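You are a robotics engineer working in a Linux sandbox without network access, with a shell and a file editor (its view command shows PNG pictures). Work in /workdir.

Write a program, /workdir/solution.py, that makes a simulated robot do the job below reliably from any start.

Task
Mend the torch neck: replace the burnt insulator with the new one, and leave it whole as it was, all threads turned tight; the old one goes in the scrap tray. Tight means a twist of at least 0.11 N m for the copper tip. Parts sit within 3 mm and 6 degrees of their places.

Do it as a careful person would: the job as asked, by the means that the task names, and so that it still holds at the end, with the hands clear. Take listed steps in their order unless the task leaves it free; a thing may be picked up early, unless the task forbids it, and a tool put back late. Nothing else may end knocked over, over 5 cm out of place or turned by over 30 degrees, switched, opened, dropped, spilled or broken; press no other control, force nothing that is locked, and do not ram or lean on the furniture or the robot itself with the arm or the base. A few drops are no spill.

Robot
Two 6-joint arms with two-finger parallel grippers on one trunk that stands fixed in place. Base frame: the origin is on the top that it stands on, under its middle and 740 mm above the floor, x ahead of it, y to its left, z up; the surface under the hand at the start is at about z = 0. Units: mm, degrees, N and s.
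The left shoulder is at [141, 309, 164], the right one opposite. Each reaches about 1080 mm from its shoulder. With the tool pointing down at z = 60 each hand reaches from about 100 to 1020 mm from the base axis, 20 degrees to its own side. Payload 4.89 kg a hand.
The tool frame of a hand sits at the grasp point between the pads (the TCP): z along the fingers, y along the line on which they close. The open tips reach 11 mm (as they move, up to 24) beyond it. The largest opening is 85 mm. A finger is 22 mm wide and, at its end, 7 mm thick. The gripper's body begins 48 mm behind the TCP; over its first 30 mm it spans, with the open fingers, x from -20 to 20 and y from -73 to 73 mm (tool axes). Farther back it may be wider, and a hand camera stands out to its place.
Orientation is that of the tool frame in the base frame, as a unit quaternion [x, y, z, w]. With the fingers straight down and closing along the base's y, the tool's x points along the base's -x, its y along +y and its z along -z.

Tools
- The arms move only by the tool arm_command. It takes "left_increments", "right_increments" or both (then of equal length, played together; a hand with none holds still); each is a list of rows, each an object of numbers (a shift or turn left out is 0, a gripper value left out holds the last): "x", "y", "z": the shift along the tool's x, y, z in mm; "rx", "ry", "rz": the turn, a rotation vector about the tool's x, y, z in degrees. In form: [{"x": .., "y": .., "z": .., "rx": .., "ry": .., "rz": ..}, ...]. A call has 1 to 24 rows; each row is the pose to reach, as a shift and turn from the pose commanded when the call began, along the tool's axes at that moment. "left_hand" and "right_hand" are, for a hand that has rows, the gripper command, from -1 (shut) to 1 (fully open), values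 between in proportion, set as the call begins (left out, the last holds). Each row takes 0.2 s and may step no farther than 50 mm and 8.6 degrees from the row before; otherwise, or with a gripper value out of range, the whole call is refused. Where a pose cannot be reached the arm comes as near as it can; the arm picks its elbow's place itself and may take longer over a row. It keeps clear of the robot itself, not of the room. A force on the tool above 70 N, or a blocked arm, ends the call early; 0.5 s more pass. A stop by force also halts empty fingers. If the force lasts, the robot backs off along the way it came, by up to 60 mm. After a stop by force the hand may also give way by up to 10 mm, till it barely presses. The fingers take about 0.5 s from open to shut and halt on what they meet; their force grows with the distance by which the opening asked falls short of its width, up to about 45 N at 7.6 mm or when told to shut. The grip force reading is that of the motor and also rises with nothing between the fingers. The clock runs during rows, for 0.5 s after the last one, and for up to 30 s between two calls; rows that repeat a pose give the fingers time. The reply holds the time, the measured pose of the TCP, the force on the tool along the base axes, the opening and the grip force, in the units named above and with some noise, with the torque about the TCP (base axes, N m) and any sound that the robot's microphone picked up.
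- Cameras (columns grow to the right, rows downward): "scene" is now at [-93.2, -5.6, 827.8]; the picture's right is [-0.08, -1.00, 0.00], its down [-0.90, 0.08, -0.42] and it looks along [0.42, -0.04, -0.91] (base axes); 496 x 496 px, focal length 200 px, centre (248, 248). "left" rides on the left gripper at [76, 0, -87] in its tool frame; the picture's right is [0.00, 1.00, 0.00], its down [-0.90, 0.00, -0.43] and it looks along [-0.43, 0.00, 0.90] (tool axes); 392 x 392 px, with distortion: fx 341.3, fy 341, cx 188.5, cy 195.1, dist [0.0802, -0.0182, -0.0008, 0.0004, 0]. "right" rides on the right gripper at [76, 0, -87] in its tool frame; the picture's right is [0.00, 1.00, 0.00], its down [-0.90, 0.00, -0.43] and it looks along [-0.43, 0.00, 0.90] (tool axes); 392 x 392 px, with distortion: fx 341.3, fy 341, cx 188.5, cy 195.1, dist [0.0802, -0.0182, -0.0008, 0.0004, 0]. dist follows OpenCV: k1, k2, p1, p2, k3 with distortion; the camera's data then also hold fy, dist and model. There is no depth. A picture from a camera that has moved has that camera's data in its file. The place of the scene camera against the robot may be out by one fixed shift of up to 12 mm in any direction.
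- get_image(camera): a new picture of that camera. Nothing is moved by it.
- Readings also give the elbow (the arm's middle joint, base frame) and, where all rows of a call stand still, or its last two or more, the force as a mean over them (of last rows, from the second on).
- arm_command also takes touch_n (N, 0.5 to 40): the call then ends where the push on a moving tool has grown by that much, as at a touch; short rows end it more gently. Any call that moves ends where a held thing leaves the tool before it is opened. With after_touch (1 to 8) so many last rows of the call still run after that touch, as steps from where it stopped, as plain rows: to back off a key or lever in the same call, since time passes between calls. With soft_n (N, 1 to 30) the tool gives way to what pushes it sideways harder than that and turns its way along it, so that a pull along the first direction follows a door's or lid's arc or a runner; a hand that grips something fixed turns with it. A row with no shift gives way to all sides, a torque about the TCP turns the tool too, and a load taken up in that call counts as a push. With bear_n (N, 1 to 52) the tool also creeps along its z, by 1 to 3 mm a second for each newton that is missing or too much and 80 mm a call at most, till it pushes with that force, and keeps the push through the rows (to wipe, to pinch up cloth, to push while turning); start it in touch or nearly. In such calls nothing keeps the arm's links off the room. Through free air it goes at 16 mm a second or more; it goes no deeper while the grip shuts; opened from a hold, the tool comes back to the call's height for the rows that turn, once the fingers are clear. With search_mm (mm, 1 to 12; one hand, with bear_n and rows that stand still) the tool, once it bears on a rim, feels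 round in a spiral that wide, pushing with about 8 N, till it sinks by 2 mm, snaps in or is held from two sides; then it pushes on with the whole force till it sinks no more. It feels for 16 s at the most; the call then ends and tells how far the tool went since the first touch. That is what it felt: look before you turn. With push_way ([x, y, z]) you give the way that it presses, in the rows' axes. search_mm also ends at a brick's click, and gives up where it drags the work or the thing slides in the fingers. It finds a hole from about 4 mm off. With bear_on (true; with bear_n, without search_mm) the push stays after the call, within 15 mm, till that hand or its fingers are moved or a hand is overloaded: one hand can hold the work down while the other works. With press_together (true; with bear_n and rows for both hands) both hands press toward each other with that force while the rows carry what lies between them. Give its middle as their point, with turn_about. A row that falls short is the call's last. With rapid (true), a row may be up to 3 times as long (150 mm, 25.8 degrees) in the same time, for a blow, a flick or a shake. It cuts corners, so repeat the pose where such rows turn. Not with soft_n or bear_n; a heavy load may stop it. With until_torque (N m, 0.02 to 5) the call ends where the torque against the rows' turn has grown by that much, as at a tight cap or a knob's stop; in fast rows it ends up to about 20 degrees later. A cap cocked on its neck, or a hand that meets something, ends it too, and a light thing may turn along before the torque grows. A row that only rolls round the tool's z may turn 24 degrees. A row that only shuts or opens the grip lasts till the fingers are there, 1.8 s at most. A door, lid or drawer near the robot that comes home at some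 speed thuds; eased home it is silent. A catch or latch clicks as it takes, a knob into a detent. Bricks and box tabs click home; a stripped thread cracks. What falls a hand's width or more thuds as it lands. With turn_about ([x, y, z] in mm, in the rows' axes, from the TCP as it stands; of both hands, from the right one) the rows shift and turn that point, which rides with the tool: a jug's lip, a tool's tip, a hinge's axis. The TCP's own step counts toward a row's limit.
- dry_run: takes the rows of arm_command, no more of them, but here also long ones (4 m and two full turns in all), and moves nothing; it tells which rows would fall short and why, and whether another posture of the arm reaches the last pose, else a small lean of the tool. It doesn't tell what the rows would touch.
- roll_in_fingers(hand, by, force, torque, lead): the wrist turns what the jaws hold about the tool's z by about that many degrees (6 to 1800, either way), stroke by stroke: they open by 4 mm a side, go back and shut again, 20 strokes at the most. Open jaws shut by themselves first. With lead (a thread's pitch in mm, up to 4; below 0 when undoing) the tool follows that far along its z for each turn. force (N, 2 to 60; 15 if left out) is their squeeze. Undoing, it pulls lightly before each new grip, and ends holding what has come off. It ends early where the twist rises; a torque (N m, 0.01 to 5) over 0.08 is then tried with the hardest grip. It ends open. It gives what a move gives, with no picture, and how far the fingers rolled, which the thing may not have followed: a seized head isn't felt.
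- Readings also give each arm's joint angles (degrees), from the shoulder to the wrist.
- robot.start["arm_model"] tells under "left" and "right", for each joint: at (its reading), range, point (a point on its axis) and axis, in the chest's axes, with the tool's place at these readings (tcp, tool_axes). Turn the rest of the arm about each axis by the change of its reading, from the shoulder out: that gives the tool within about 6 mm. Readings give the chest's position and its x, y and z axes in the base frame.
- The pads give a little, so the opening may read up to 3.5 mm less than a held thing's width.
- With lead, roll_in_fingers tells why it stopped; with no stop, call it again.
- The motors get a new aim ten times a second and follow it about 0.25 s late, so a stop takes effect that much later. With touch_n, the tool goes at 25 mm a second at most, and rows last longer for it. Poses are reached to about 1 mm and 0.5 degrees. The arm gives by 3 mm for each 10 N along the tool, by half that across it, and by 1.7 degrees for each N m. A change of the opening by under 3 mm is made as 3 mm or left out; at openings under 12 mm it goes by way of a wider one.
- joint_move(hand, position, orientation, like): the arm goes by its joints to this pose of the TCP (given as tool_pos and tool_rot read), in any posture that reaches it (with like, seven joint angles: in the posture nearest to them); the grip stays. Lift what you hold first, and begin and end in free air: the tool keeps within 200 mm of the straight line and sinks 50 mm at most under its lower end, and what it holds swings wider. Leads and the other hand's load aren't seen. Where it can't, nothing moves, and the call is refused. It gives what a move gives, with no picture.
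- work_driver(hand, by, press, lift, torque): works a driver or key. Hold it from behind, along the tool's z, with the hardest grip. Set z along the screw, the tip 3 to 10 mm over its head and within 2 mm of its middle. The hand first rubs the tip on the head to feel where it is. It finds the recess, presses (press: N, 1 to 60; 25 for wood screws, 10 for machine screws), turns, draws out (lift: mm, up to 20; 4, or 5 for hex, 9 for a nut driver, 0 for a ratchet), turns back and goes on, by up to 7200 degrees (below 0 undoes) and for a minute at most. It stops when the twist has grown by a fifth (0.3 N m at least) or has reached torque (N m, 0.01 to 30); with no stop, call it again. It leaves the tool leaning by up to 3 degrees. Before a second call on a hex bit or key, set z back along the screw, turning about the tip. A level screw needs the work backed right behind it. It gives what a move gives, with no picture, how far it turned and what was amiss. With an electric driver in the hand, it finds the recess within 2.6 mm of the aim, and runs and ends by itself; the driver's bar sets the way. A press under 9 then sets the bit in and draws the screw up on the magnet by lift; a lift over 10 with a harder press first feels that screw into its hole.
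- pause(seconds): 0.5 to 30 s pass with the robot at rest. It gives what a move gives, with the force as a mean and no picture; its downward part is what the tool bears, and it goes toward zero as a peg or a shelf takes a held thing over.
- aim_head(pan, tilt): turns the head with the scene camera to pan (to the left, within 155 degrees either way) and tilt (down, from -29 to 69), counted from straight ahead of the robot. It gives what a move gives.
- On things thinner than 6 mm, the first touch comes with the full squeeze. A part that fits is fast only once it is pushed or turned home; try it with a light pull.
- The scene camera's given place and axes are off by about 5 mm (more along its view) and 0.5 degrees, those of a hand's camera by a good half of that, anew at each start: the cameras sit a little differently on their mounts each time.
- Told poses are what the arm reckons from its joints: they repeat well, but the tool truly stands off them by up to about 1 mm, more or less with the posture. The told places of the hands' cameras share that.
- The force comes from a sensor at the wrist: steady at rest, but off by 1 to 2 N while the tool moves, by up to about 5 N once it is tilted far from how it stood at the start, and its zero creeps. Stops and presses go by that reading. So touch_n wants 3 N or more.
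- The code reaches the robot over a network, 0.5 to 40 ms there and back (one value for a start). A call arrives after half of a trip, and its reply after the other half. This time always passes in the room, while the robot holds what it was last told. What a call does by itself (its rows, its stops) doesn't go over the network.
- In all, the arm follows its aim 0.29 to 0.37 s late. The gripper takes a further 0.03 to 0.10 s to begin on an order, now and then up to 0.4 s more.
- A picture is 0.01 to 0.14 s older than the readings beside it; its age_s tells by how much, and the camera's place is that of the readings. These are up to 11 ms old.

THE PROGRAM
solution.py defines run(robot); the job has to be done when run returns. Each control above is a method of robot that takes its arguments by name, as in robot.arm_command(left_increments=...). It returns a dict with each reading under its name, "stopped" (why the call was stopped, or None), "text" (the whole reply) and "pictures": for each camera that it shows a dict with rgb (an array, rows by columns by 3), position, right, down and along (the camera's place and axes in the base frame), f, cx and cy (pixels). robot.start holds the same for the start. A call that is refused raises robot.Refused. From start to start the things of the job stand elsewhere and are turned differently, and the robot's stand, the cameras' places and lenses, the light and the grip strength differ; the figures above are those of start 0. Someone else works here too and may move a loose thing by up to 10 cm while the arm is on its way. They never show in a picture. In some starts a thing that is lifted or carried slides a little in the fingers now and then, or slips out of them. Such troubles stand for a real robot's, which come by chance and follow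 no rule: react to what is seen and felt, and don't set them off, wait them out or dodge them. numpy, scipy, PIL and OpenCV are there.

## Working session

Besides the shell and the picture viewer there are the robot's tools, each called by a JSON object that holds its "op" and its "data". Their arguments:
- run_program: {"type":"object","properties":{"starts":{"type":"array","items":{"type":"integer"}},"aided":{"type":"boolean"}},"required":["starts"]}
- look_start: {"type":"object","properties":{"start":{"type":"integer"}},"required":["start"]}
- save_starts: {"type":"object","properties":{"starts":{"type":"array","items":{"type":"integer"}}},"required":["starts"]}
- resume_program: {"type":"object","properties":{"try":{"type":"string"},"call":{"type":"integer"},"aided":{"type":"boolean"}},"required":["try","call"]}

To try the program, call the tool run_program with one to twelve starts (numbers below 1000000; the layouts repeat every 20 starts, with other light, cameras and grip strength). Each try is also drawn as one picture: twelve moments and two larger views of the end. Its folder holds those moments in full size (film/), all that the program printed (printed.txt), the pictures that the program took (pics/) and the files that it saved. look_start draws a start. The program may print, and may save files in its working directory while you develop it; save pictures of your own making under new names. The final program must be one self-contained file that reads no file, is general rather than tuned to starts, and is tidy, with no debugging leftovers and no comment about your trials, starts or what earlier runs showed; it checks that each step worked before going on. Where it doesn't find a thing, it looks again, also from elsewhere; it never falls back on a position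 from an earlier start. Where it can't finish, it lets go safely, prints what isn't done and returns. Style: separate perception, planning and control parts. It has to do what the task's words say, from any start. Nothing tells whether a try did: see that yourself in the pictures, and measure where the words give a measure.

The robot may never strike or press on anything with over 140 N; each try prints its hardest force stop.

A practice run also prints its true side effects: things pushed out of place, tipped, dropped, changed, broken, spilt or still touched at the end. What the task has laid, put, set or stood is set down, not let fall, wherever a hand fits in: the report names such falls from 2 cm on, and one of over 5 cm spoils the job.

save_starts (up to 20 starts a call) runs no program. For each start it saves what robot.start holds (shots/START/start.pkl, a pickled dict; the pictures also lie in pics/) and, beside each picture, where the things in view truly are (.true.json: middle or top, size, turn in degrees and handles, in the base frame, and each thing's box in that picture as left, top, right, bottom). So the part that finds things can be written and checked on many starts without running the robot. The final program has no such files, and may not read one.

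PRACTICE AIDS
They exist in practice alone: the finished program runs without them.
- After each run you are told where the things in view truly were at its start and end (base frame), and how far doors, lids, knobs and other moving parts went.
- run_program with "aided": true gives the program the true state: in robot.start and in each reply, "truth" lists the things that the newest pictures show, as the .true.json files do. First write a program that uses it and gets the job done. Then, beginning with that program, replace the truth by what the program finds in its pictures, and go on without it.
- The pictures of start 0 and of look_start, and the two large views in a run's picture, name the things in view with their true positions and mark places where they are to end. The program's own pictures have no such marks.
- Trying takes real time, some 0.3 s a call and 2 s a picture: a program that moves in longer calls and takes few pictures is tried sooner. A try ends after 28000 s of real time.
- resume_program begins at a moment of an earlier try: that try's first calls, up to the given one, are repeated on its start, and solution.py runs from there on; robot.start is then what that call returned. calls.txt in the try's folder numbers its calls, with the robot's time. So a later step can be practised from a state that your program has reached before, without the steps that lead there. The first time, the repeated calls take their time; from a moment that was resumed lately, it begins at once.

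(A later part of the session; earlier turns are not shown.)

```bash
cd /workdir && cat src/d_control.py; cat src/x_drop.py src/x_resume.py src/z_trace.py; cat ed.py tr.sh mkres.py check.py
```

```text
# =============================================================================
# Control
# =============================================================================

class Hand:
    """One arm, moved by absolute poses. load is the held part, in the tool frame."""

    def __init__(self, robot, side):
        self.robot, self.side, self.base = robot, side, ARM_BASE[side]
        self.reading = robot.start
        self.load, self.load_width = None, 0.0
        self.mount_error = np.zeros(6)
        self.take_measured_pose()

    def read(self, name):
        return np.array(self.reading['%s_%s' % (self.side, name)], float)

    @property
    def place(self):
        return self.read('tool_pos')

    @property
    def rotation(self):
        return Rotation.from_quat(self.read('tool_rot'))

    @property
    def gap(self):
        return float(self.read('finger_gap'))

    @property
    def twist(self):
        """The torque, in N m, with which the held part resists being screwed in."""
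        return float(self.read('wrist_torque')[2])

    @property
    def unwound_yaw(self):
        """The yaw at which the last joint is in the middle of its range."""
        return float(self.read('joint angles')[0]) * self.handedness

    @property
    def handedness(self):
        """The arms are mirror images of each other."""
        return 1 if self.side == 'right' else -1

    def take_measured_pose(self):
        """Count the next rows from where the tool is."""
        _, closing, ahead = self.rotation.as_matrix().T
        about = self.unwound_yaw - self.read('joint angles')[-1] * self.handedness
        yaw = about + (bearing(closing) - 90 - about + 180) % 360 - 180
        tilt = np.degrees(np.arctan2(-ahead @ heading(yaw), -ahead[2]))
        self.pose = Pose(self.place, yaw, tilt if abs(tilt) > 2 else 0.0)
        self.commanded = self.rotation

    def rows(self, poses):
        """The poses as increments; the rotation vectors run on without a jump past half a turn."""
        back, rows, turn = self.commanded.inv(), [], np.zeros(3)
        for pose in poses:
            short = (back * pose.rotation).as_rotvec(degrees=True)
            other = short * (1 - 360 / max(np.linalg.norm(short), 1e-9))
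            turn = min(short, other, key=lambda vector: np.linalg.norm(vector - turn))
            values = np.append(back.apply(pose.place - self.pose.place), turn)
            rows.append(dict(zip(('x', 'y', 'z', 'rx', 'ry', 'rz'), map(float, values))))
        return rows

    def steps(self, waypoints, shift, turn, roll):
        poses, last = [], self.pose
        for pose in waypoints:
            way = np.linalg.norm(pose.place - last.place)
            swing = np.hypot(pose.yaw - last.yaw, pose.tilt - last.tilt)
            only_rolls = way < 0.005 * swing and pose.tilt == last.tilt == 0
            count = max(1, int(np.ceil(max(way / shift, swing / (roll if only_rolls else turn)) - 1e-6)))
            poses += [last.towards(pose, (k + 1) / count) for k in range(count)]
            last = pose
        return poses

    def can_reach(self, waypoints):
        poses = self.steps(waypoints, 400, 60, 60)
        rows = self.rows([poses[k] for k in np.unique(np.linspace(0, len(poses) - 1, 24).round().astype(int))])
        try:
            return self.robot.dry_run(**{self.side + '_increments': rows})['text'].startswith('every row is in reach')
        except self.robot.Refused:
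            return False

    def play(self, poses, gap=None, **options):
        """One call of the arm. Returns why it stopped early, if it did."""
        if gap is not None:
            options[self.side + '_hand'] = float(np.clip(gap / 42.5 - 1, -1, 1))
        try:
            self.reading = self.robot.arm_command(**{self.side + '_increments': self.rows(poses)}, **options)
        except self.robot.Refused as refusal:
            raise Trouble('a move was refused: %s' % refusal) from refusal
        stopped = self.reading['stopped']
        if 'arm was blocked' in (stopped or ''):
            self.back_off([self.pose] + poses)
            raise Blocked('the %s arm has met something' % self.side)
        short = np.linalg.norm(self.place - poses[-1].place) > 25
        if "on the row's line" in (stopped or ''):
            way = unit(poses[-1].place - self.pose.place)
            self.pose = self.pose.shifted(way * (way @ (self.place - self.pose.place)))
        elif stopped or 'bear_n' in options:
            self.take_measured_pose()
        else:
            self.pose, self.commanded = poses[-1], poses[-1].rotation
        lost = 'left the tool' in (stopped or '')
        if self.load and (lost or self.gap < self.load_width - 2):
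            raise Slipped('the %s slipped' % self.load.part.name)
        if (stopped or short) and not (lost or options.keys() & {'touch_n', 'until_torque', 'bear_n'}):
            raise Trouble('the %s arm was held up: %s' % (self.side, stopped or 'it fell short'))
        return stopped

    def back_off(self, poses):
        """Return along as many of the poses as the tool has passed."""
        self.take_measured_pose()
        passed = np.argmin([np.linalg.norm(pose.place - self.place) for pose in poses])
        way = self.steps(poses[:max(passed, 1)][::-1], 45.0, 8.0, 8.0)
        self.reading = self.robot.arm_command(**{self.side + '_increments': self.rows(way[:24])})

    def move(self, *waypoints, gap=None, settle=0, shift=45.0, roll=22.0, **options):
        """Through the waypoints; a new gap is set before the tool moves."""
        poses = self.steps(waypoints, shift, 8.0, roll)
        if gap is not None or abs(poses[0].yaw - self.pose.yaw) > 8:
            poses.insert(0, self.pose)
        poses += poses[-1:] * settle
        for first in range(0, len(poses), 24):
            stopped = self.play(poses[first:first + 24], None if first else gap, **options)
            if stopped:
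                return stopped
        if settle and self.has_drifted():
            self.take_measured_pose()
            self.play(self.steps(poses[-1:], 10.0, 8.0, 8.0) + poses[-1:])
        return None

    def has_drifted(self):
        """Whether the tool rests in free air, but not where the rows add up to."""
        turned = np.degrees((self.commanded.inv() * self.rotation).magnitude())
        return np.linalg.norm(self.read('force')) < 4 and (turned > 1.5 or apart(self.place, self.pose.place) > 5)

    def carry_along(self, route):
        """Go gently, one stretch to a call, so that the grip is checked at each bend."""
        for waypoint in route[1:-2]:
            self.move(waypoint, shift=26.0)
        self.move(route[-1], shift=26.0, settle=2)

    def centre_on(self, place):
        """Take out the sideways lag that the arm has left."""
        for _ in range(2):
            if apart(place, self.place) > 0.35:
                self.move(self.pose.shifted(at(place, 0) - at(self.place, 0)), settle=1)

    def feel_down(self, z, force=4):
        """Lower the tool to z; whether it touched something on the way."""
        return bool(self.move(self.pose.at_height(z), shift=5.0, settle=1, touch_n=force))

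    def feel_for_hole(self):
        self.play([self.pose] * 2, bear_n=6, search_mm=4)

    def holds_fast(self):
        """Whether the gripped part resists a pull; one that does not is left raised."""
        return bool(self.move(self.pose.shifted(UP * 8), shift=2.0, settle=1, touch_n=4))

    def resists_tug(self):
        """Whether the gripped part resists a tug that is too light to undo a snap fit."""
        level = self.pose
        self.move(level, settle=1)
        before = self.read('force')[2]
        self.move(level.shifted(UP * 1.5), settle=2)
        pull = before - self.read('force')[2]
        self.move(level)
        return pull > 1.8

    def set_gap(self, gap):
        self.play([self.pose], gap)

    def grip(self, lie, width):
        """Shut the fingers on the part; whether it is between them."""
        self.set_gap(0)
        if not width - 4.5 < self.gap < width + 2:
            return False
        back = self.rotation.inv()
        centre, axis = back.apply(lie.centre - self.place), back.apply(lie.axis)
        axis = axis * [1, 0, 1] if abs(axis[1]) < 0.7 else axis * [0, 1, 0]
        self.load, self.load_width = Lie(lie.part, centre * [1, 0, 1], unit(axis)), self.gap
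        return True

    def check_hold(self, part):
        """After a slip: rise, and count the part as hanging by its end if the fingers have caught it again."""
        self.load = None
        self.move(self.pose.shifted(UP * 45), settle=2, touch_n=10)
        if self.gap > 4:
            down = self.rotation.inv().apply(-UP)
            centre = UP * finger_reach(self.gap) + down * (part.length / 2 - 3)
            self.load, self.load_width = Lie(part, centre, -down), self.gap

    def load_lie(self):
        """Where the held part is in the room."""
        centre, axis = self.rotation.apply([self.load.centre, self.load.axis])
        return Lie(self.load.part, self.place + centre, axis)

    def let_go(self, spare=20):
        self.load = None
        self.set_gap(min(85, self.load_width + spare))

    def look(self):
        """A view from the hand's camera, without what the fingers and their load hide."""
        view = View(self.robot.get_image(camera=self.side)['pictures'][self.side], self.mount_error)
        hidden = finger_shape(self.gap) + (self.load.shape() if self.load else [])
        view.valid = view.free_of([self.rotation.apply(piece) + self.place for piece in hidden])
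        return view

    def stow(self):
        """Swing the arm up and out to its own side, clear of the work and of the head's view."""
        start, out = self.pose, at(self.pose.place - self.base, 0)
        self.move(*(Pose(self.base + heading(np.interp(share, (0, 1), (bearing(out), -100 * self.handedness)))
                         * np.interp(share, (0, 0.3), (np.linalg.norm(out), 460))
                         + UP * np.interp(share, (0, 0.2), (start.place[2], 540)),
                         np.interp(share, (0, 1), (start.yaw, -60 * self.handedness)))
                    for share in np.linspace(0.2, 1, 5)), shift=49.0)
import random as _rd
_D = dict(phase=None, left=None, rng=None, P=0.5)
_bring = Mender.bring
def _br(self, part, deliver):
    if _D['rng'] is None: _D['rng'] = _rd.Random(int(np.asarray(_S['robot'].start['pictures']['scene']['rgb']).sum()))
    r = _D['rng']; p, d = r.random(), r.uniform(15, 230)
    _D['left'] = d + (40 if deliver.__name__ in ('park', 'put_in_rack', 'put_in_tray') and False else 0) if p < _D['P'] else None
    return _bring(self, part, deliver)
Mender.bring = _br
def _hook(h, poses, gap, o):
    if not h.load or o or gap is not None or _D['left'] is None: return
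    last = h.pose
    for k, p in enumerate(poses):
        _D['left'] -= np.linalg.norm(p.place - last.place); last = p
        if _D['left'] < 0: break
    else: return
    _D['left'] = None; load = h.load; h.load = None
    if k: _play(h, poses[:k])
    _play(h, poses[k:k + 2], h.load_width + 6); _play(h, [h.pose], 0)
    _note('DROP %s at %s' % (load.part.name, _fmt(poses[k]))); h.load = load
    _D.setdefault('n', []).append(load.part.name.split()[-1 if load.part in (TIP, NOZZLE, DIFFUSER) else 0]); raise Slipped('DROP')
_print = print
def print(*a):
    s = ' '.join(map(str, a))
    if s.startswith('real'): s += ' drops ' + ','.join(_D.get('n', []))
    if 'DROP' not in s and not s.startswith('Not done'): _print(s[:150]); _note('PRINT ' + s[:150])
def _main(robot):
    st = _pk.load(open('/workdir/resume.pkl', 'rb'))
    s = st[min(st, key=lambda t: abs(t - robot.start['time']))]
    P = {p.name: p for p in (FRESH, DIFFUSER, BURNT, NOZZLE, TIP)}
    m = Mender(robot); b = m.bench; _S['hand'] = m.right
    for k in ('neck', 'stand', 'tray', 'rack', 'leaflet'): setattr(b, k, s['bench'][k])
    b.lies = {P[n]: Lie(P[n], c, a) for n, (c, a) in s['bench']['lies'].items()}
    m.right.mount_error = s['err']; b.survey = [View(p, s['err']) for p in s['survey']]
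    m.lost_at = s['lost_at']
    if m.right.gap > 4 and m.right.read('gripper_force') > 20: m.note_slip(NOZZLE)
    for name, step in m.steps()[s['step']:s['step'] + s['count']]:
        try: step(); print('done', name)
        except Trouble as t: print('FAILED', name, t); break
    m.hands_clear()


# ---- practice harness (not part of the final program)
import pickle as _pk, time as _tm, traceback as _tb
np.set_printoptions(precision=1, suppress=True)
_run = run
_T = []; _LOG = []; _S = dict(depth=0, robot=None, hand=None, truth={})
def _fmt(x):
    if isinstance(x, Lie): return '<%s %s %s>' % (x.part.name.split()[-1] if x.part is not BURNT else 'burnt', x.centre, 'up' if x.upright else 'lying %.0f slope %.0f' % (bearing(x.axis), np.degrees(np.arcsin(x.axis[2]))))
    if isinstance(x, Pose): return '<%s y%.0f t%.0f>' % (x.place, x.yaw, x.tilt)
    if isinstance(x, Grasp): return 'G%s w%.0f g%.0f' % (_fmt(x.pose), x.width, x.gap)
    if isinstance(x, Part): return x.name
    if isinstance(x, (float, np.floating)): return '%.2f' % x
    if isinstance(x, np.ndarray): return str(x)
    if isinstance(x, (bool, np.bool_, int, type(None))): return str(x)
    if isinstance(x, str): return x[:90]
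    if isinstance(x, tuple) and len(x) < 3: return '(' + ','.join(map(_fmt, x)) + ')'
    return '.'
def _note(s): _T.append('%6.1f %s%s' % (_S['hand'].reading['time'] if _S['hand'] else 0, ' ' * _S['depth'], s))
def _wrap(f, name, after=None, enter=True):
    def g(*a, **k):
        args = ','.join(x for x in map(_fmt, a) if x != '.')
        if enter and name != 'search': _note('%s(%s)' % (name, args))
        _S['depth'] += 1; t = _tm.process_time()
        try: r = f(*a, **k)
        finally: _S['depth'] -= 1
        t = _tm.process_time() - t
        if name == 'find_by_bore' and _S['depth'] and _S.get('in'): return r
        if name != 'search' and (r is not None or not enter and name not in ('find_on_neck', 'find_by_bore')): _note('%s%s -> %s %s%s' % (name, '' if enter else '(%s)' % args, _fmt(r), after(r, *a) if after else '', ' cpu %.1f' % t if t > 1 and not enter else ''))
        return r
    return g
def _state(r, h, *a): return 'at %s F %s Tz %.2f gap %.1f gf %.0f' % (h.place, h.read('force'), h.read('wrist_torque')[2], h.gap, h.read('gripper_force'))
def _err(r, *a):
    t = r is not None and _S['truth'].get(r.part.name)
    return 'err %s tilt %s yaw %s' % (r.centre - t['centre'], t['tilt'], t['yaw']) if t else ''
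for _n in 'bring take unscrew lift_off stand_up sight search set_down park put_in_rack put_in_tray slide_on screw_in run_down push_on scrap_in_tray hands_clear tighten retrieve_with_left nudge'.split():
    if hasattr(Mender, _n): setattr(Mender, _n, _wrap(getattr(Mender, _n), _n))
for _n in 'feel_down feel_for_hole holds_fast resists_tug grip'.split(): setattr(Hand, _n, _wrap(getattr(Hand, _n), _n, _state, False))
for _n in 'free_placing roomy_placing nudging'.split(): setattr(Planner, _n, _wrap(getattr(Planner, _n), _n, None, False))
for _n in 'find_part find_again find_on_neck find_by_bore'.split(): globals()[_n] = _wrap(globals()[_n], _n, _err, False)
for _n in 'find_block find_rack calibrate mouth_height find_stand find_stand_turn'.split(): globals()[_n] = _wrap(globals()[_n], _n, None, False)
_binit = Bench.__init__
def _bi(b): _binit(b); _S['bench'] = b
Bench.__init__ = _bi
_look = Hand.look
def _lk(h):
    v = _look(h); b = _S.get('bench'); _LOG[-1].update(bench=b and dict(neck=b.neck, stand=b.stand, tray=b.tray, rack=b.rack, leaflet=b.leaflet, lies={p.name: (l.centre, l.axis) for p, l in b.lies.items()})); _LOG[-1].update(pos=h.place, rot=h.rotation.as_quat(), gap=h.gap, err=h.mount_error, time=h.reading['time']); _note('look #%d %s' % (len(_LOG) - 1, _fmt(h.pose))); return v
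Hand.look = _lk
_play = Hand.play
def _pl(h, poses, gap=None, **o):
    _S['hand'] = h
    _hook(h, poses, gap, o)
    try: return _play(h, poses, gap, **o)
    except Trouble as t: _note('TROUBLE %s' % t); raise
    finally:
        ex = [l for l in h.reading['text'].split('\n') if not l.startswith(('left', 'right', 'chest', 'head', 'time', 'truth')) and ('changed by as much' not in l or not _S.setdefault('told', []) and not _S['told'].append(_T.append(l)))]
        if ex or 'until_torque' in o or (h.load and h.load.part is TIP and len(poses) in (5, 6) and gap in (None, 0) and poses[0].yaw != poses[-1].yaw): _note('!! %s %s Tz %.2f' % (' | '.join(ex)[:200], _fmt(h.pose), h.read('wrist_torque')[2]))
Hand.play = _pl
def _hook(h, poses, gap, o): pass
class _Robot:
    def __init__(s, r): s._r = r
    def __getattr__(s, n): return getattr(s._r, n)
    def get_image(s, camera):
        g = s._r.get_image(camera=camera); T = {t['name']: t for t in g.get('truth', [])}; _S['truth'] = T
        _LOG.append(dict(tag=camera, pic=g['pictures'][camera], truth=T)); return g
def run(robot):
    t0 = _tm.time(); _S['robot'] = robot
    try: _main(_Robot(robot))
    except Exception: _T.append(_tb.format_exc()); print("CRASH", _tb.format_exc()[-160:])
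    finally:
        open('trace.txt', 'w').write('\n'.join(_T) + '\n'); _pk.dump(_LOG, open('log.pkl', 'wb'))
        print('real %.0f sim %.0f' % (_tm.time() - t0, _S['hand'].reading['time'] if _S['hand'] else 0))
_main = _run
def sub(f,*pairs):
    p='/workdir/src/'+f; s=open(p).read()
    for a,b in zip(pairs[::2],pairs[1::2]):
        assert s.count(a)==1,(s.count(a),a)
        s=s.replace(a,b)
    open(p,'w').write(s)
def between(f,a,b,new):
    p='/workdir/src/'+f; s=open(p).read()
    i=s.index(a); j=s.index(b,i+1) if b else len(s)
    open(p,'w').write(s[:i]+new+s[j:])
#!/bin/sh
# tr.sh RUN nlines [skip]: tail of a trace, short
grep -v "search -> \|  *search(\|find_on_neck.*None" runs/$1/trace.txt | sed 's/(right hand)//; s/; the commanded pose.*one//; s/  */ /g; s/copper //; s/ insulator//' | tail -$2 | head -${3:-$2} | cut -c1-165
"""mkres.py RUN:time[:count] ... -> resume.pkl; prints the call numbers"""
import sys,re,pickle,numpy as np
out={}
for a in sys.argv[1:]:
    run,t,*c=a.split(':'); t=float(t); l=pickle.load(open(f'runs/{run}/log.pkl','rb'))
    calls=[x.split() for x in open(f'runs/{run}/calls.txt')]; calls=[x for x in calls if x and x[0].isdigit()]
    call=[x for x in calls if float(x[1])>=t-0.05 and x[3]=='arm_command'][0]
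    e=[e for e in l if e.get('time',0)>float(call[1])-0.1][0]
    step=sum(1 for x in open(f'runs/{run}/trace.txt') if re.match(r' *[\d.]+ bring\(',x) and float(x.split()[0])<=t)
    out[float(call[1])]=dict(bench=e['bench'],err=l[5]['err'],survey=[x['pic'] for x in l[5:8]],lost_at=e['pos'],step=step,count=int(c[0]) if c else 1)
    print(run,'call',call[0],'step',step,list(e['bench']['lies']))
pickle.dump(out,open('resume.pkl','wb'))
import sys,glob,json,cv2,numpy as np
cols=[]
for run in sys.argv[1:]:
    F=sorted(glob.glob(f'runs/{run}/pics/*_right.json'),key=lambda f:int(f.split('/')[-1].split('_')[0])); J=[json.load(open(f)) for f in F]
    def tcp(j):
        return np.array(j['position'])+np.array([j['right'],j['down'],j['along']]).T@np.array([0,31.0,111.0])
    T=np.array([tcp(j) for j in J]); neck=T[2:5,:2].mean(0)
    on=[i for i in range(5,len(F)) if np.hypot(*(T[i,:2]-neck))<22 and T[i,2]>120]
    tip=[i for i in on if 183<T[i,2]<188.6][-1]; noz=on[-1]
    ims=[cv2.imread(F[i][:-4]+'png')[130:350,130:250] for i in (tip,noz)]
    c=cv2.resize(np.vstack(ims),None,fx=1.3,fy=1.3); cv2.putText(c,run.split('start')[1],(3,16),0,0.6,(0,255,0),2); cols.append(c)
    print(run,np.round(T[[tip,noz],2],1),end='; ')
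cv2.imwrite('my/a.png',np.hstack(cols))
```

```bash
cd /workdir && cat src/a_shapes.py
```

```text
"""Replace the burnt insulator of a welding torch neck.

The right hand pulls the nozzle, unscrews the tip, lifts off the diffuser and
the burnt insulator, and builds the neck up again with the new insulator.
Lengths are in mm, angles in degrees, places in the robot's base frame.

Sections: shapes, perception, planning, control, the job.
"""
from dataclasses import dataclass
from functools import lru_cache
from itertools import chain, combinations, product

import cv2
import numpy as np
from scipy.ndimage import maximum_filter1d
from scipy.optimize import least_squares, minimize
from scipy.spatial import ConvexHull
from scipy.spatial.transform import Rotation


class Trouble(Exception):
    """A step did not work."""


class Slipped(Trouble):
    """The held part has left the fingers, or nearly."""


class OutOfReach(Trouble):
    """This hand cannot get at the part."""


class Blocked(Exception):
    """An arm's links have met something, which ends the job."""


# =============================================================================
# Shapes. A shape is a list of convex pieces, each an array of corner points.
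# =============================================================================

UP = np.array([0.0, 0.0, 1.0])


def at(place, z):
    return np.array([place[0], place[1], z], float)


def unit(vector):
    return vector / max(np.linalg.norm(vector), 1e-9)


def heading(angle):
    return np.array([np.cos(np.radians(angle)), np.sin(np.radians(angle)), 0.0])


def bearing(vector):
    return float(np.degrees(np.arctan2(vector[1], vector[0])))


def apart(a, b):
    """The distance of two places, seen from above."""
    return float(np.hypot(a[0] - b[0], a[1] - b[1]))


def box(xs, ys, zs):
    return np.array(list(product(xs, ys, zs)), float)


def circle(centre, axis, radius, count=24):
    across = unit(np.cross(axis, UP if abs(axis[2]) < 0.9 else [1.0, 0.0, 0.0]))
    turn = np.linspace(0, 2 * np.pi, count, endpoint=False)[:, None]
    return centre + radius * (np.cos(turn) * across + np.sin(turn) * np.cross(axis, across))


def rod(start, end, radius):
    start, end = np.array(start, float), np.array(end, float)
    axis = unit(end - start)
    return np.vstack([circle(start, axis, radius, 12), circle(end, axis, radius, 12)])


def placed(shape, spot):
    """The shape set on the bench at spot = (x, y, turn)."""
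    ahead = heading(spot[2])
    axes = np.array([ahead, np.cross(UP, ahead), UP])
    return [piece @ axes + at(spot, 0) for piece in shape]


class Face:
    """The outline of a convex piece as a level face at the height z."""

    def __init__(self, piece, z):
        self.outline, self.z = cv2.convexHull(np.float32(piece[:, :2])), z

    def inset(self, place):
        """How far the place is inside the face's edge."""
        return cv2.pointPolygonTest(self.outline, (float(place[0]), float(place[1])), True)


@dataclass(frozen=True)
class Part:
    """A round part of the neck. Heights count from its lower end."""
    name: str
    colour: str
    outline: tuple      # convex sections, each as (height, radius) pairs
    width: float        # between the pads
    hold: float         # height of the TCP in a grip from above
    seat: float         # z of the lower end when it sits on the neck
    bore: float = 0.0   # radius of the hole in its upper end

    @property
    def length(self):
        return self.outline[-1][-1][0]

    @property
    def top_radius(self):
        return self.outline[-1][-1][1]

    @property
    def two_way(self):
        """Both ends are alike."""
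        return self.outline[0][0][1] == self.top_radius


@dataclass
class Lie:
    """Where a part is: its middle, and the direction of its upper end."""
    part: Part
    centre: np.ndarray
    axis: np.ndarray

    @classmethod
    def standing(cls, part, foot):
        return cls(part, np.array(foot, float) + UP * part.length / 2, UP)

    @property
    def foot(self):
        return self.centre - self.axis * self.part.length / 2

    @property
    def top(self):
        return self.centre + self.axis * self.part.length / 2

    @property
    def upright(self):
        return self.axis[2] > 0.9

    @property
    def height(self):
        return float(np.ptp(np.vstack(self.shape())[:, 2]))

    def shape(self):
        rim = circle(np.zeros(3), self.axis, 1.0)
        return [np.vstack([self.foot + self.axis * h + rim * r for h, r in section])
                for section in self.part.outline]


NOZZLE = Part('copper nozzle', 'copper', (((0, 14), (46, 14), (70, 11)),), 28, 44, 74, 8.5)
TIP = Part('copper tip', 'copper',
           (((0, 3), (7, 3)), ((7, 7), (19, 7)), ((19, 6), (31, 6), (40, 4))), 15, 33, 101)
DIFFUSER = Part('gas diffuser', 'pink', (((0, 9.5), (18, 9.5)),), 19, 26, 90, 6.1)
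BURNT = Part('burnt insulator', 'soot', (((0, 11), (16, 11)),), 22, 26, 74, 6.1)
FRESH = Part('new insulator', 'white', (((0, 11), (16, 11)),), 22, 26, 74, 6.1)

POST_TOP = 108.0
THREAD_PITCH = 1.25
SHOULDER, PLATE_TOP, TRAY_FLOOR, RACK_TOP = 44.0, 8.0, 4.0, 12.0
RACK_PITCH = 23.5

STAND = [box((-40, 40), (-55, 55), (0, PLATE_TOP)), box((-18, 18), (-22, 22), (0, SHOULDER))]
BOLTS = [rod((x, y, 8), (x, y, 13), 5) for x in (-30, 30) for y in (-45, 45)]
POST = [rod((0, 0, SHOULDER), (0, 0, 66), 10), rod((0, 0, 66), (0, 0, 74), 14), rod((0, 0, 74), (0, 0, POST_TOP), 6)]
# Where the middle of a part may be that is perched on the post or on the stand's block.
POST_PERCH, SHOULDER_PERCH = [circle(0 * UP, UP, 14)], [box((-21, 21), (-25, 25), (0,))]
TUBE = [rod((18, 0, 27), (72, 0, 27), 7), rod((70, 0, 27), (126, -42, 27), 7)]
TUBE_END = [rod((122, -40, 27), (154, -64, 27), 15)]
TRAY = [box((-65, 65), (-50, 50), (0, 28))]
TRAY_WALLS = [box(xs, (-50, 50), (0, 28)) for xs in ((-65, -61), (61, 65))] + \
             [box((-65, 65), ys, (0, 28)) for ys in ((-50, -46), (46, 50))]
RACK = [box((-40, 40), (-13, 13), (0, RACK_TOP))]
RACK_TABS = [box(xs, (-10, 10), (0, 7)) for xs in ((-58, -40), (40, 58))]
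LEAFLET = [np.vstack([box((-210, 210), (-96, 96), (0,)), box((-210, 210), (39,), (265,))])]
# Counted from the stand: the bench; the wall behind it, the valve's place and the tables at its ends.
BENCH_TOP = [box((-375, 475), (-620, 620), (0,))]
SURROUNDINGS = [box((495, 600), (-900, 900), (40, 900)), box((160, 270), (-485, -375), (0, 55))] + \
               [box((-375, 495), ys, (0, 200)) for ys in ((-1400, -670), (670, 1400))]
ARM_BASE = {'left': np.array([60.0, 420.0, 0.0]), 'right': np.array([60.0, -420.0, 0.0])}
ROBOT_TRUNK = [rod((0, 0, 0), (0, 0, 90), 52), box((-150, 48), (-35, 35), (50, 150))] + \
              [rod(base, base + 260 * UP, 95) for base in ARM_BASE.values()]
# Where the right hand waits while the left one works, and the space that its arm then takes.
RIGHT_WAITS = np.array([350.0, -420.0, 400.0])
RIGHT_SIDE = [box((-400, 900), (-900, -150), (0, 1000))]

PAD_HALF = 11.0
CAMERA_AT, WRIST_AT = np.array([76.0, 0.0, -87.0]), np.array([0.0, 0.0, -242.0])
# The hand's body, wrist and camera, in the tool frame.
HAND_BODY = [box((-20, 20), (-35, 35), (-48, -78)), rod((0, 0, -78), (0, 0, -190), 45),
             rod((0, 0, -190), (0, 0, -320), 62), CAMERA_AT + box((-40, 24), (-24, 24), (8, -35))]


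def finger_reach(gap):
    """How far the finger ends stand beyond the TCP."""
    return np.sqrt(57.0 ** 2 - (gap / 2 - 5.5) ** 2) - 33.0


def finger_shape(gap):
    """Pads and linkages in the tool frame."""
    half, end = gap / 2, finger_reach(gap)
    pieces = []
    for side in (-1, 1):
        def slab(x, inner, outer, z):
            return box((-x, x), (side * inner, side * outer), (z,))
        pieces += [np.vstack([slab(PAD_HALF, half, half + 7.5, end), slab(PAD_HALF, half, half + 9, end - 15)]),
                   np.vstack([slab(PAD_HALF, half, half + 12, end - 15), slab(14, half, half + 19, end - 38)]),
                   np.vstack([slab(14, half + 2, half + 20, end - 38), slab(20, half + 2, half + 33, end - 55),
                              slab(20, 12, 73, -78)])]
    return pieces


@dataclass
class Pose:
    """A pose of the tool: fingers down, turned by yaw, then tilted about the closing line.

    At yaw 0 the camera is on the robot's side of the fingers. A positive tilt raises it.
    """
    place: np.ndarray
    yaw: float = 0.0
    tilt: float = 0.0

    @property
    def rotation(self):
        return Rotation.from_euler('ZY', [self.yaw, 180 + self.tilt], degrees=True)

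    def shifted(self, by):
        return Pose(self.place + by, self.yaw, self.tilt)

    def at_height(self, z):
        return Pose(at(self.place, z), self.yaw, self.tilt)

    def backed(self, by):
        """The pose drawn back along the fingers."""
        return Pose(self.carry([0, 0, -by]), self.yaw, self.tilt)

    def towards(self, other, share):
        return Pose(*(a + (b - a) * share for a, b in
                      ((self.place, other.place), (self.yaw, other.yaw), (self.tilt, other.tilt))))

    def carry(self, points):
        """Points of the tool frame in the base frame."""
        return self.rotation.apply(points) + self.place

    def holding(self, load):
        """A lie of the tool frame in the base frame."""
        return Lie(load.part, self.carry(load.centre), self.rotation.apply(load.axis))
```

```bash
cd /workdir && cat src/b_perception.py
```

```text
# =============================================================================
# Perception
# =============================================================================

# Colours as (log red/green, log blue/green), counted from the bench's wood.
TINTS = {
    'wood': ((0, 0), (0.03, -0.08), (0.06, -0.16)),
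    'grey': ((-0.09, 0.15), (-0.15, 0.24), (-0.22, 0.36)),
    'pink': ((0.2, 0.25), (0.3, 0.27)),
    'copper': ((0.3, -0.05), (0.38, -0.18), (0.43, -0.33), (0.48, -0.5), (0.55, -0.1), (0.7, -0.35), (0.9, -0.25),
               (0.38, 0.04)),
    'red': ((0.6, 0.19), (0.75, 0.17), (0.9, 0.12), (1.1, 0.05)),
    'blue': ((-0.5, 0.7), (-0.65, 0.85)),
    'brass': ((0.1, -0.45), (0.12, -0.7)),
}


def ramp(values, low, high):
    return np.clip((values - low) / (high - low), 0, 1)


def disc(size):
    return cv2.getStructuringElement(cv2.MORPH_ELLIPSE, (size, size))


class View:
    """An undistorted picture with its camera's pose and its colours."""

    def __init__(self, picture, mount_error=np.zeros(6)):
        self.focus = np.array([picture['f'], picture.get('fy', picture['f'])], float)
        self.middle = np.array([picture['cx'], picture['cy']], float)
        self.told = (np.array(picture['position'], float),
                     np.array([picture[key] for key in ('right', 'down', 'along')], float))
        self.remount(mount_error)
        lens = np.array([[self.focus[0], 0, self.middle[0]], [0, self.focus[1], self.middle[1]], [0, 0, 1]])
        bend = np.array(picture.get('dist', np.zeros(5)), float)
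        rgb = np.asarray(picture['rgb'], np.float32)
        self.valid = cv2.undistort(np.ones(rgb.shape[:2], np.float32), lens, bend) > 0.99
        red, green, blue = np.log(cv2.GaussianBlur(cv2.undistort(rgb, lens, bend), (0, 0), 0.7) + 8).transpose(2, 0, 1)
        levels = np.dstack([red - green, blue - green, green])
        wood = (abs(levels[..., 0] - 0.2) < 0.15) & (abs(levels[..., 1] + 0.35) < 0.14) & (green > 4)
        levels -= np.median(levels[wood], axis=0) if wood.mean() > 0.02 else np.float32([0.2, -0.33, 4.8])
        self.tint, self.light = levels[..., :2], np.ascontiguousarray(levels[..., 2])
        self.off_tint = {name: np.min([np.hypot(levels[..., 0] - u, levels[..., 1] - v) for u, v in tints], axis=0)
                         for name, tints in TINTS.items()}

    def remount(self, error):
        """Correct the camera's pose by a shift and a turn in its own axes."""
        origin, axes = self.told
        self.origin = origin + error[:3] @ axes
        self.axes = Rotation.from_rotvec(error[3:], degrees=True).as_matrix() @ axes

    def project(self, points):
        seen = (np.asarray(points) - self.origin) @ self.axes.T
        return seen[..., :2] / np.maximum(seen[..., 2:], 10) * self.focus + self.middle

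    def point_at(self, pixel, z):
        ray = np.append((np.asarray(pixel) - self.middle) / self.focus, 1) @ self.axes
        return self.origin + ray * (z - self.origin[2]) / ray[2]

    def mm_per_pixel(self, point):
        return (point - self.origin) @ self.axes[2] / self.focus[0]

    def sample(self, image, points):
        pixels = np.atleast_2d(self.project(points)).astype(np.float32)
        grid = pixels if pixels.ndim == 3 else pixels[None]
        return cv2.remap(image.astype(np.float32), grid, None, cv2.INTER_LINEAR).reshape(pixels.shape[:-1])

    def draw(self, shape, size=None, corner=(0, 0), zoom=1.0):
        """The shape's silhouette, in the whole picture or in a zoomed window of it."""
        canvas = np.zeros(size or self.valid.shape, np.uint8)
        for piece in map(self.in_front, shape):
            if len(piece):
                pixels = (self.project(piece) - corner) * zoom
                cv2.fillConvexPoly(canvas, cv2.convexHull(np.int32(np.round(pixels * 16))), 1, shift=4)
        return canvas

    def in_front(self, piece):
        """The portion of a convex piece that is ahead of the lens."""
        depth = (piece - self.origin) @ self.axes[2] - 30
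        if depth.min() > 0:
            return piece
        ahead, behind = piece[depth > 0], piece[depth <= 0]
        share = depth[depth > 0, None] / (depth[depth > 0, None] - depth[depth <= 0])
        cuts = ahead[:, None] + share[..., None] * (behind - ahead[:, None])
        return np.vstack([ahead, cuts.reshape(-1, 3)])

    def free_of(self, shape, margin=3):
        """The valid pixels that the shape does not cover."""
        return self.valid & (cv2.dilate(self.draw(shape), np.ones((2 * margin + 1,) * 2, np.uint8)) == 0)

    def likeness(self, colour):
        """From 0 to 1, how much each pixel looks like the colour."""
        if colour == 'white':
            like = np.float32(self.likeness('grey') * ramp(self.light, -1.5, -1.0))
            return cv2.morphologyEx(like, cv2.MORPH_OPEN, disc(3))
        if colour == 'soot':
            plain = ramp(np.hypot(self.tint[..., 0] - 0.05, self.tint[..., 1] - 0.13), 0.4, 0.2)
            return plain * ramp(self.light, -0.1, -0.3) * ramp(4 * self.tint.sum(axis=2) - self.light, 0.65, 1.05)
        rival = np.min([off for name, off in self.off_tint.items() if name != colour], axis=0)
        like = ramp(self.off_tint[colour] / (self.off_tint[colour] + rival + 1e-6), 0.75, 0.25)
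        red, blue = self.tint.transpose(2, 0, 1)
        if colour == 'copper':
            glint = cv2.morphologyEx(like, cv2.MORPH_CLOSE, disc(13)) * ramp(self.light, -0.1, 0.15)
            blue_lit = ramp(red, 0.0, 0.12) * ramp(blue, -0.05, 0.1) * ramp(self.light, -0.35, -0.55)
            blue_lit *= np.maximum(cv2.dilate(np.float32(self.likeness('blue')), disc(25)),
                                   cv2.morphologyEx(like, cv2.MORPH_CLOSE, disc(25)) * ramp(red - blue, 0.3, 0.15))
            like = np.max([like, glint, blue_lit], axis=0)
        if colour == 'pink':
            wood_lit = ramp(red, 0.14, 0.22) * ramp(red, 0.45, 0.37) * ramp(blue, -0.01, 0.07)
            like = np.maximum(like, wood_lit * cv2.dilate(cv2.erode(like, disc(3)), disc(35)))
        return like

    def blobs(self, colour, z, areas, ignore=(), thinnest=0.0):
        """Patches of the colour whose area on the level z is in range: (middle, outline) of each."""
        mask = np.uint8((self.likeness(colour) > 0.5) & self.free_of(ignore))
        size = max(2, int(thinnest / self.mm_per_pixel(self.point_at(self.middle, z))))
        for contour in cv2.findContours(mask, cv2.RETR_LIST, cv2.CHAIN_APPROX_NONE)[0]:
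            if cv2.contourArea(contour) < (4 * size) ** 2:
                cv2.drawContours(mask, [contour], -1, 1, -1)
        mask = cv2.morphologyEx(mask, cv2.MORPH_OPEN, np.ones((size, size), np.uint8))
        found = []
        for contour in cv2.findContours(mask, cv2.RETR_EXTERNAL, cv2.CHAIN_APPROX_NONE)[0]:
            if len(contour) < 8:
                continue
            outline = np.array([self.point_at(pixel, z) for pixel in cv2.convexHull(contour)[:, 0]])
            flat = cv2.moments(np.float32(outline[:, :2]))
            if areas[0] < flat['m00'] < areas[1] and (outline - self.origin).dot(self.axes[2]).min() > 0:
                found.append((np.array([flat['m10'] / flat['m00'], flat['m01'] / flat['m00'], z]), outline))
        return found


class Silhouettes:
    """Windows round a thing in one or more views, to fit its shape to its colour."""

    def __init__(self, views, colour, centre, radius, ignore=()):
        self.windows = []
        for view in views:
            half = radius / max(view.mm_per_pixel(centre), 0.1)
            corner, zoom = view.project(centre) - half, 100 / half
            warp = np.array([[zoom, 0, -corner[0] * zoom], [0, zoom, -corner[1] * zoom]])
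            like, valid = (cv2.warpAffine(np.float32(image), warp, (200, 200))
                           for image in (view.likeness(colour), view.free_of(ignore)))
            self.windows.append((view, corner, zoom, like, valid, (2 * like - 1) * valid))

    def gain(self, shape):
        return sum(float(weight[view.draw(shape, (200, 200), corner, zoom) > 0].sum())
                   for view, corner, zoom, _, _, weight in self.windows)

    def fit(self, shape_of, guess, steps, effort=40):
        """The values near the guess whose shape covers the colour best, and that shape's gain."""
        guess, steps = np.array(guess, float), np.array(steps, float)
        simplex = np.vstack([np.zeros(len(guess)), np.eye(len(guess))])
        best = minimize(lambda x: -self.gain(shape_of(guess + x * steps)), simplex[0], method='Nelder-Mead',
                        options=dict(initial_simplex=simplex, xatol=0.02, fatol=1, maxfev=effort * len(guess)))
        return guess + best.x * steps, -best.fun

    def match(self, shape):
        """The overlap of shape and colour, from 0 to 1, and the share of the shape that is in sight."""
        both = either = visible = whole = 1e-6
        for view, corner, zoom, like, valid, _ in self.windows:
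            drawn = view.draw(shape, (200, 200), corner, zoom)
            near = cv2.dilate(drawn, np.ones((25, 25), np.uint8)) * valid
            both += (drawn * (like > 0.5) * valid).sum()
            either += (np.maximum(drawn, like > 0.5) * near).sum()
            visible += (drawn * valid).sum()
            whole += drawn.sum()
        return (both / either if visible > 50 else 0.0), visible / whole


def hole_contrast(view, centres, radius):
    """How much darker it is just inside than just outside level circles, for an array of centres."""
    rim = circle(np.zeros(3), UP, 1.0, 36)
    band = max(0.5, 1.2 * view.mm_per_pixel(centres[0]))
    inside, outside = (centres[:, None] + rim * (radius + side * band) for side in (-1, 1))
    step = view.sample(view.light, outside) - view.sample(view.light, inside)
    seen = view.sample(view.valid, outside) * view.sample(view.valid, inside)
    return (np.tanh(step) * seen).mean(axis=1)


def find_hole(view, guess, radius, span):
    """The middle of the dark round hole within span of the guess, and its contrast."""
    best = np.array(guess, float)
    for reach, step in ((span, 0.6), (0.8, 0.05)):
        offsets = np.arange(-reach, reach + step / 2, step)
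        centres = best + box(offsets, offsets, (0,))
        contrast = hole_contrast(view, centres, radius)
        best = centres[contrast.argmax()]
    return best, float(contrast.max())


def find_mouth(view, guess, span):
    """The middle of the nozzle's mouth on the neck."""
    mouth, contrast = find_hole(view, at(guess, NOZZLE.seat + NOZZLE.length), NOZZLE.bore, span)
    return mouth if contrast > 0.3 else None


def mouth_height(view, neck):
    """The z of the nozzle's mouth on the neck's axis, or None."""
    centres = np.array([at(neck, z) for z in NOZZLE.seat + NOZZLE.length + np.arange(-6, 20, 0.25)])
    contrast = hole_contrast(view, centres, NOZZLE.bore)
    return centres[contrast.argmax(), 2] if contrast.max() > 0.2 else None


def calibrate(views, mouths):
    """The camera's error on its mount and the neck's axis, from the mouth seen all round."""
    pixels = [view.project(mouth) for view, mouth in zip(views, mouths)]

    def misfit(values):
        for view in views:
            view.remount(values[:6])
        off = [view.project(at(values[6:], mouths[0][2])) - pixel for view, pixel in zip(views, pixels)]
        return np.concatenate([np.ravel(off) / 0.3, values[:3] / 2.0, values[3:6] / 0.3])

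    best = least_squares(misfit, np.r_[np.zeros(6), np.mean(mouths, axis=0)[:2]]).x
    worst = np.abs(misfit(best)[:-6]).max() * 0.3
    return (best[:6], best[6:]) if worst < 2.0 else None


def bare_share(view, points):
    """The share of the points at which the view shows bare wood."""
    return float(view.sample((view.likeness('wood') > 0.5) & view.valid & (view.light > -0.7), points).mean())


def colour_share(view, colour, points):
    """The share of the points in sight at which the view shows the colour."""
    seen = view.sample(view.valid, points)
    return float(view.sample(view.likeness(colour), points) @ seen / max(1, seen.sum()))


def find_stand(view):
    """The rough middle of the blue plate that has bench all round it."""
    plates = [(bare_share(view, circle(at(middle, 0), UP, 95)), tuple(middle))
              for middle, _ in view.blobs('blue', PLATE_TOP, (3500, 16000))]
    bare, middle = max(plates, default=(0, None))
    return np.array(middle[:2]) if bare > 0.45 else None


def find_stand_turn(views, neck):
    """The direction in which the torch's tube leaves the stand."""
    blue = Silhouettes(views, 'blue', at(neck, 20), 110)
    turn = max(range(0, 180, 10), key=lambda angle: blue.gain(placed(STAND, (*neck, angle))))
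    turn = blue.fit(lambda x: placed(STAND, (*neck, x[0])), [turn], [4])[0][0]
    black = Silhouettes(views, 'soot', at(neck, 20), 220)
    return max((turn, turn - 180), key=lambda angle: black.gain(placed(TUBE_END, (*neck, angle))))


def find_block(views, shape, colour, z, areas, least_match, near=None):
    """The spot (x, y, turn) of an oblong thing on the bench, by its colour and outline."""
    radius = 1.5 * np.linalg.norm(np.vstack(shape), axis=1).max()
    best, best_match = None, least_match
    for view in views:
        for middle, _ in view.blobs(colour, z, areas):
            if near is not None and apart(middle, near[0]) > near[1]:
                continue
            seen = Silhouettes(views, colour, middle, radius)
            rough = [seen.fit(lambda x: placed(shape, x), (*middle[:2], turn), (radius / 8, radius / 8, 15), 25)
                     for turn in range(0, 360, 45)]
            spot = seen.fit(lambda x: placed(shape, x), max(rough, key=lambda r: r[1])[0], (5, 5, 3))[0]
            match, visible = seen.match(placed(shape, spot))
            if match > best_match and visible > 0.1:
                best, best_match = spot, match
    return best


def find_rack(views):
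    """The spot of the rack: three dark holes in a row, in wood."""
    best, best_depth = None, 0.0
    for view in views:
        hollow = cv2.GaussianBlur(view.light, (0, 0), 4.0) - cv2.GaussianBlur(view.light, (0, 0), 1.0)
        peaks = (hollow == cv2.dilate(hollow, np.ones((7, 7), np.uint8))) & (hollow > 0.25) & view.valid
        holes = [(view.point_at((u, v), RACK_TOP), hollow[v, u]) for v, u in np.argwhere(peaks)]
        holes = [hole for hole in holes if bare_share(view, circle(hole[0], UP, 9, 12)) > 0.7]
        for (a, depth_a), (b, depth_b) in combinations(holes, 2):
            if abs(apart(a, b) - 2 * RACK_PITCH) < 4:
                for c, depth_c in holes:
                    depth = min(depth_a, depth_b, depth_c)
                    if apart(c, (a + b) / 2) < 2.5 and depth > best_depth:
                        best, best_depth = np.append(((a + b + c) / 3)[:2], bearing(b - a)), depth
    return best


def find_by_bore(view, lie, span):
    """The standing part within span of the given lie, by the dark bore in its upper end; or None."""
    part = lie.part
    if not (part.bore and lie.upright):
        return None
    top, contrast = find_hole(view, lie.top, part.bore, span)
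    rim = view.sample(view.likeness(part.colour), circle(top, UP, (part.bore + part.top_radius) / 2))
    return Lie.standing(part, top - UP * part.length) if contrast > 0.25 and rim.mean() > 0.75 else None


def fit_standing(seen, part, centre):
    shift = seen.fit(lambda x: Lie(part, centre + at(x, 0), UP).shape(), (0, 0), (3, 3))[0]
    return Lie(part, centre + at(shift, 0), UP)


def fit_lying(seen, part, centre, may_slope):
    """The best fit of the part on its side; with two views it may also lie aslant on something."""
    floor = centre[2] - part.width / 2

    def lie(x, y, turn, rise=0.0, slope=0.0):
        level, up = np.cos(np.radians(slope)), np.sin(np.radians(slope))
        under = max(r * level + (part.length / 2 - h) * up for h, r in chain(*part.outline))
        z = np.clip(floor + rise, 0, floor + 2) + under
        return Lie(part, at(centre + [x, y, 0], z), heading(turn) * level + UP * up)

    def shape(values):
        return lie(*values).shape()

    rough = [seen.fit(shape, (0, 0, turn), (3, 3, 15), 20) for turn in range(0, 180 if part.two_way else 360, 45)]
    flat, flat_gain = seen.fit(shape, max(rough, key=lambda r: r[1])[0], (1, 1, 4))
    if may_slope:
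        sloped, gain = seen.fit(shape, (*flat, 0, 0), (1.5, 1.5, 5, -4, 5), 60)
        if gain > 1.05 * flat_gain:
            return lie(*sloped)
    return lie(*flat)


def resting_places(view, pixel, rise, faces):
    """Where the middle of a thing seen at the pixel may be, if that is rise above one of the faces."""
    places = [view.point_at(pixel, face.z + rise) for face in faces]
    return [place for k, place in enumerate(places)
            if faces[k].inset(place) > 0 and all(higher.inset(place) < 5 for higher in faces[:k])]


def find_part(views, part, ignore, faces, near=None):
    """How a loose part stands or lies in the views, or None. near is (place, distance)."""
    areas = (0.3 * part.width * min(part.length, part.width), 7 * part.width * part.length)
    guesses = [(view, upright, centre) for view in views
               for middle, _ in view.blobs(part.colour, part.width / 2, areas, ignore, 0.4 * part.width)
               for upright, height in ((True, part.length), (False, part.width))
               for centre in resting_places(view, view.project(middle), height / 2, faces[1 - upright:])
               if near is None or apart(centre, near[0]) < near[1]]
    best, best_match, tried = None, 0.62, {True: [], False: []}
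    for view, upright, centre in guesses:
        if any(np.linalg.norm(centre - other) < 7 for other in tried[upright]):
            continue
        tried[upright].append(centre)
        seen = Silhouettes(views, part.colour, centre, 0.6 * part.length + part.width + 8, ignore)
        lie = fit_standing(seen, part, centre) if upright else fit_lying(seen, part, centre, len(views) > 1)
        certain = upright and find_by_bore(view, lie, 8)
        if certain:
            return certain
        match, visible = seen.match(lie.shape())
        if part.two_way and lie.upright:
            match -= 0.1
        if match > best_match and visible > 0.4:
            best, best_match = lie, match
    return best


def find_again(view, lie, ignore):
    """The part where the view shows it now, if that is about where and how it was; else None."""
    def shifted(x):
        return Lie(lie.part, lie.centre + at(x, 0), lie.axis)

    found = find_by_bore(view, lie, 5)
    if found:
        return found
    seen = Silhouettes([view], lie.part.colour, lie.centre, 0.6 * lie.part.length + lie.part.width + 8, ignore)
    found = shifted(seen.fit(lambda x: shifted(x).shape(), (0, 0), (1.5, 1.5))[0])
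    return found if seen.match(found.shape())[0] > 0.6 else None


def find_on_neck(view, part, neck, ignore):
    """The part as it sits on the neck's axis, at whatever height, or None.

    The side of a ring may take on the bench's tint, so its upper face alone will do.
    """
    if part.seat + part.length < POST_TOP:
        ignore = ignore + [rod(at(neck, part.seat + part.length), at(neck, POST_TOP), 5)]
    lies = [Lie.standing(part, at(neck, part.seat + rise)) for rise in np.arange(0, 40, 0.5)]
    options = [(lie, lie.shape()) for lie in lies]
    if part.two_way:
        options += [(lie, [circle(lie.top, UP, part.top_radius)]) for lie in lies]
    seen = Silhouettes([view], part.colour, lies[20].centre, part.length / 2 + 35, ignore)
    lie, shape = max(options, key=lambda option: seen.gain(option[1]))
    return lie if seen.match(shape)[0] > 0.5 else None
```

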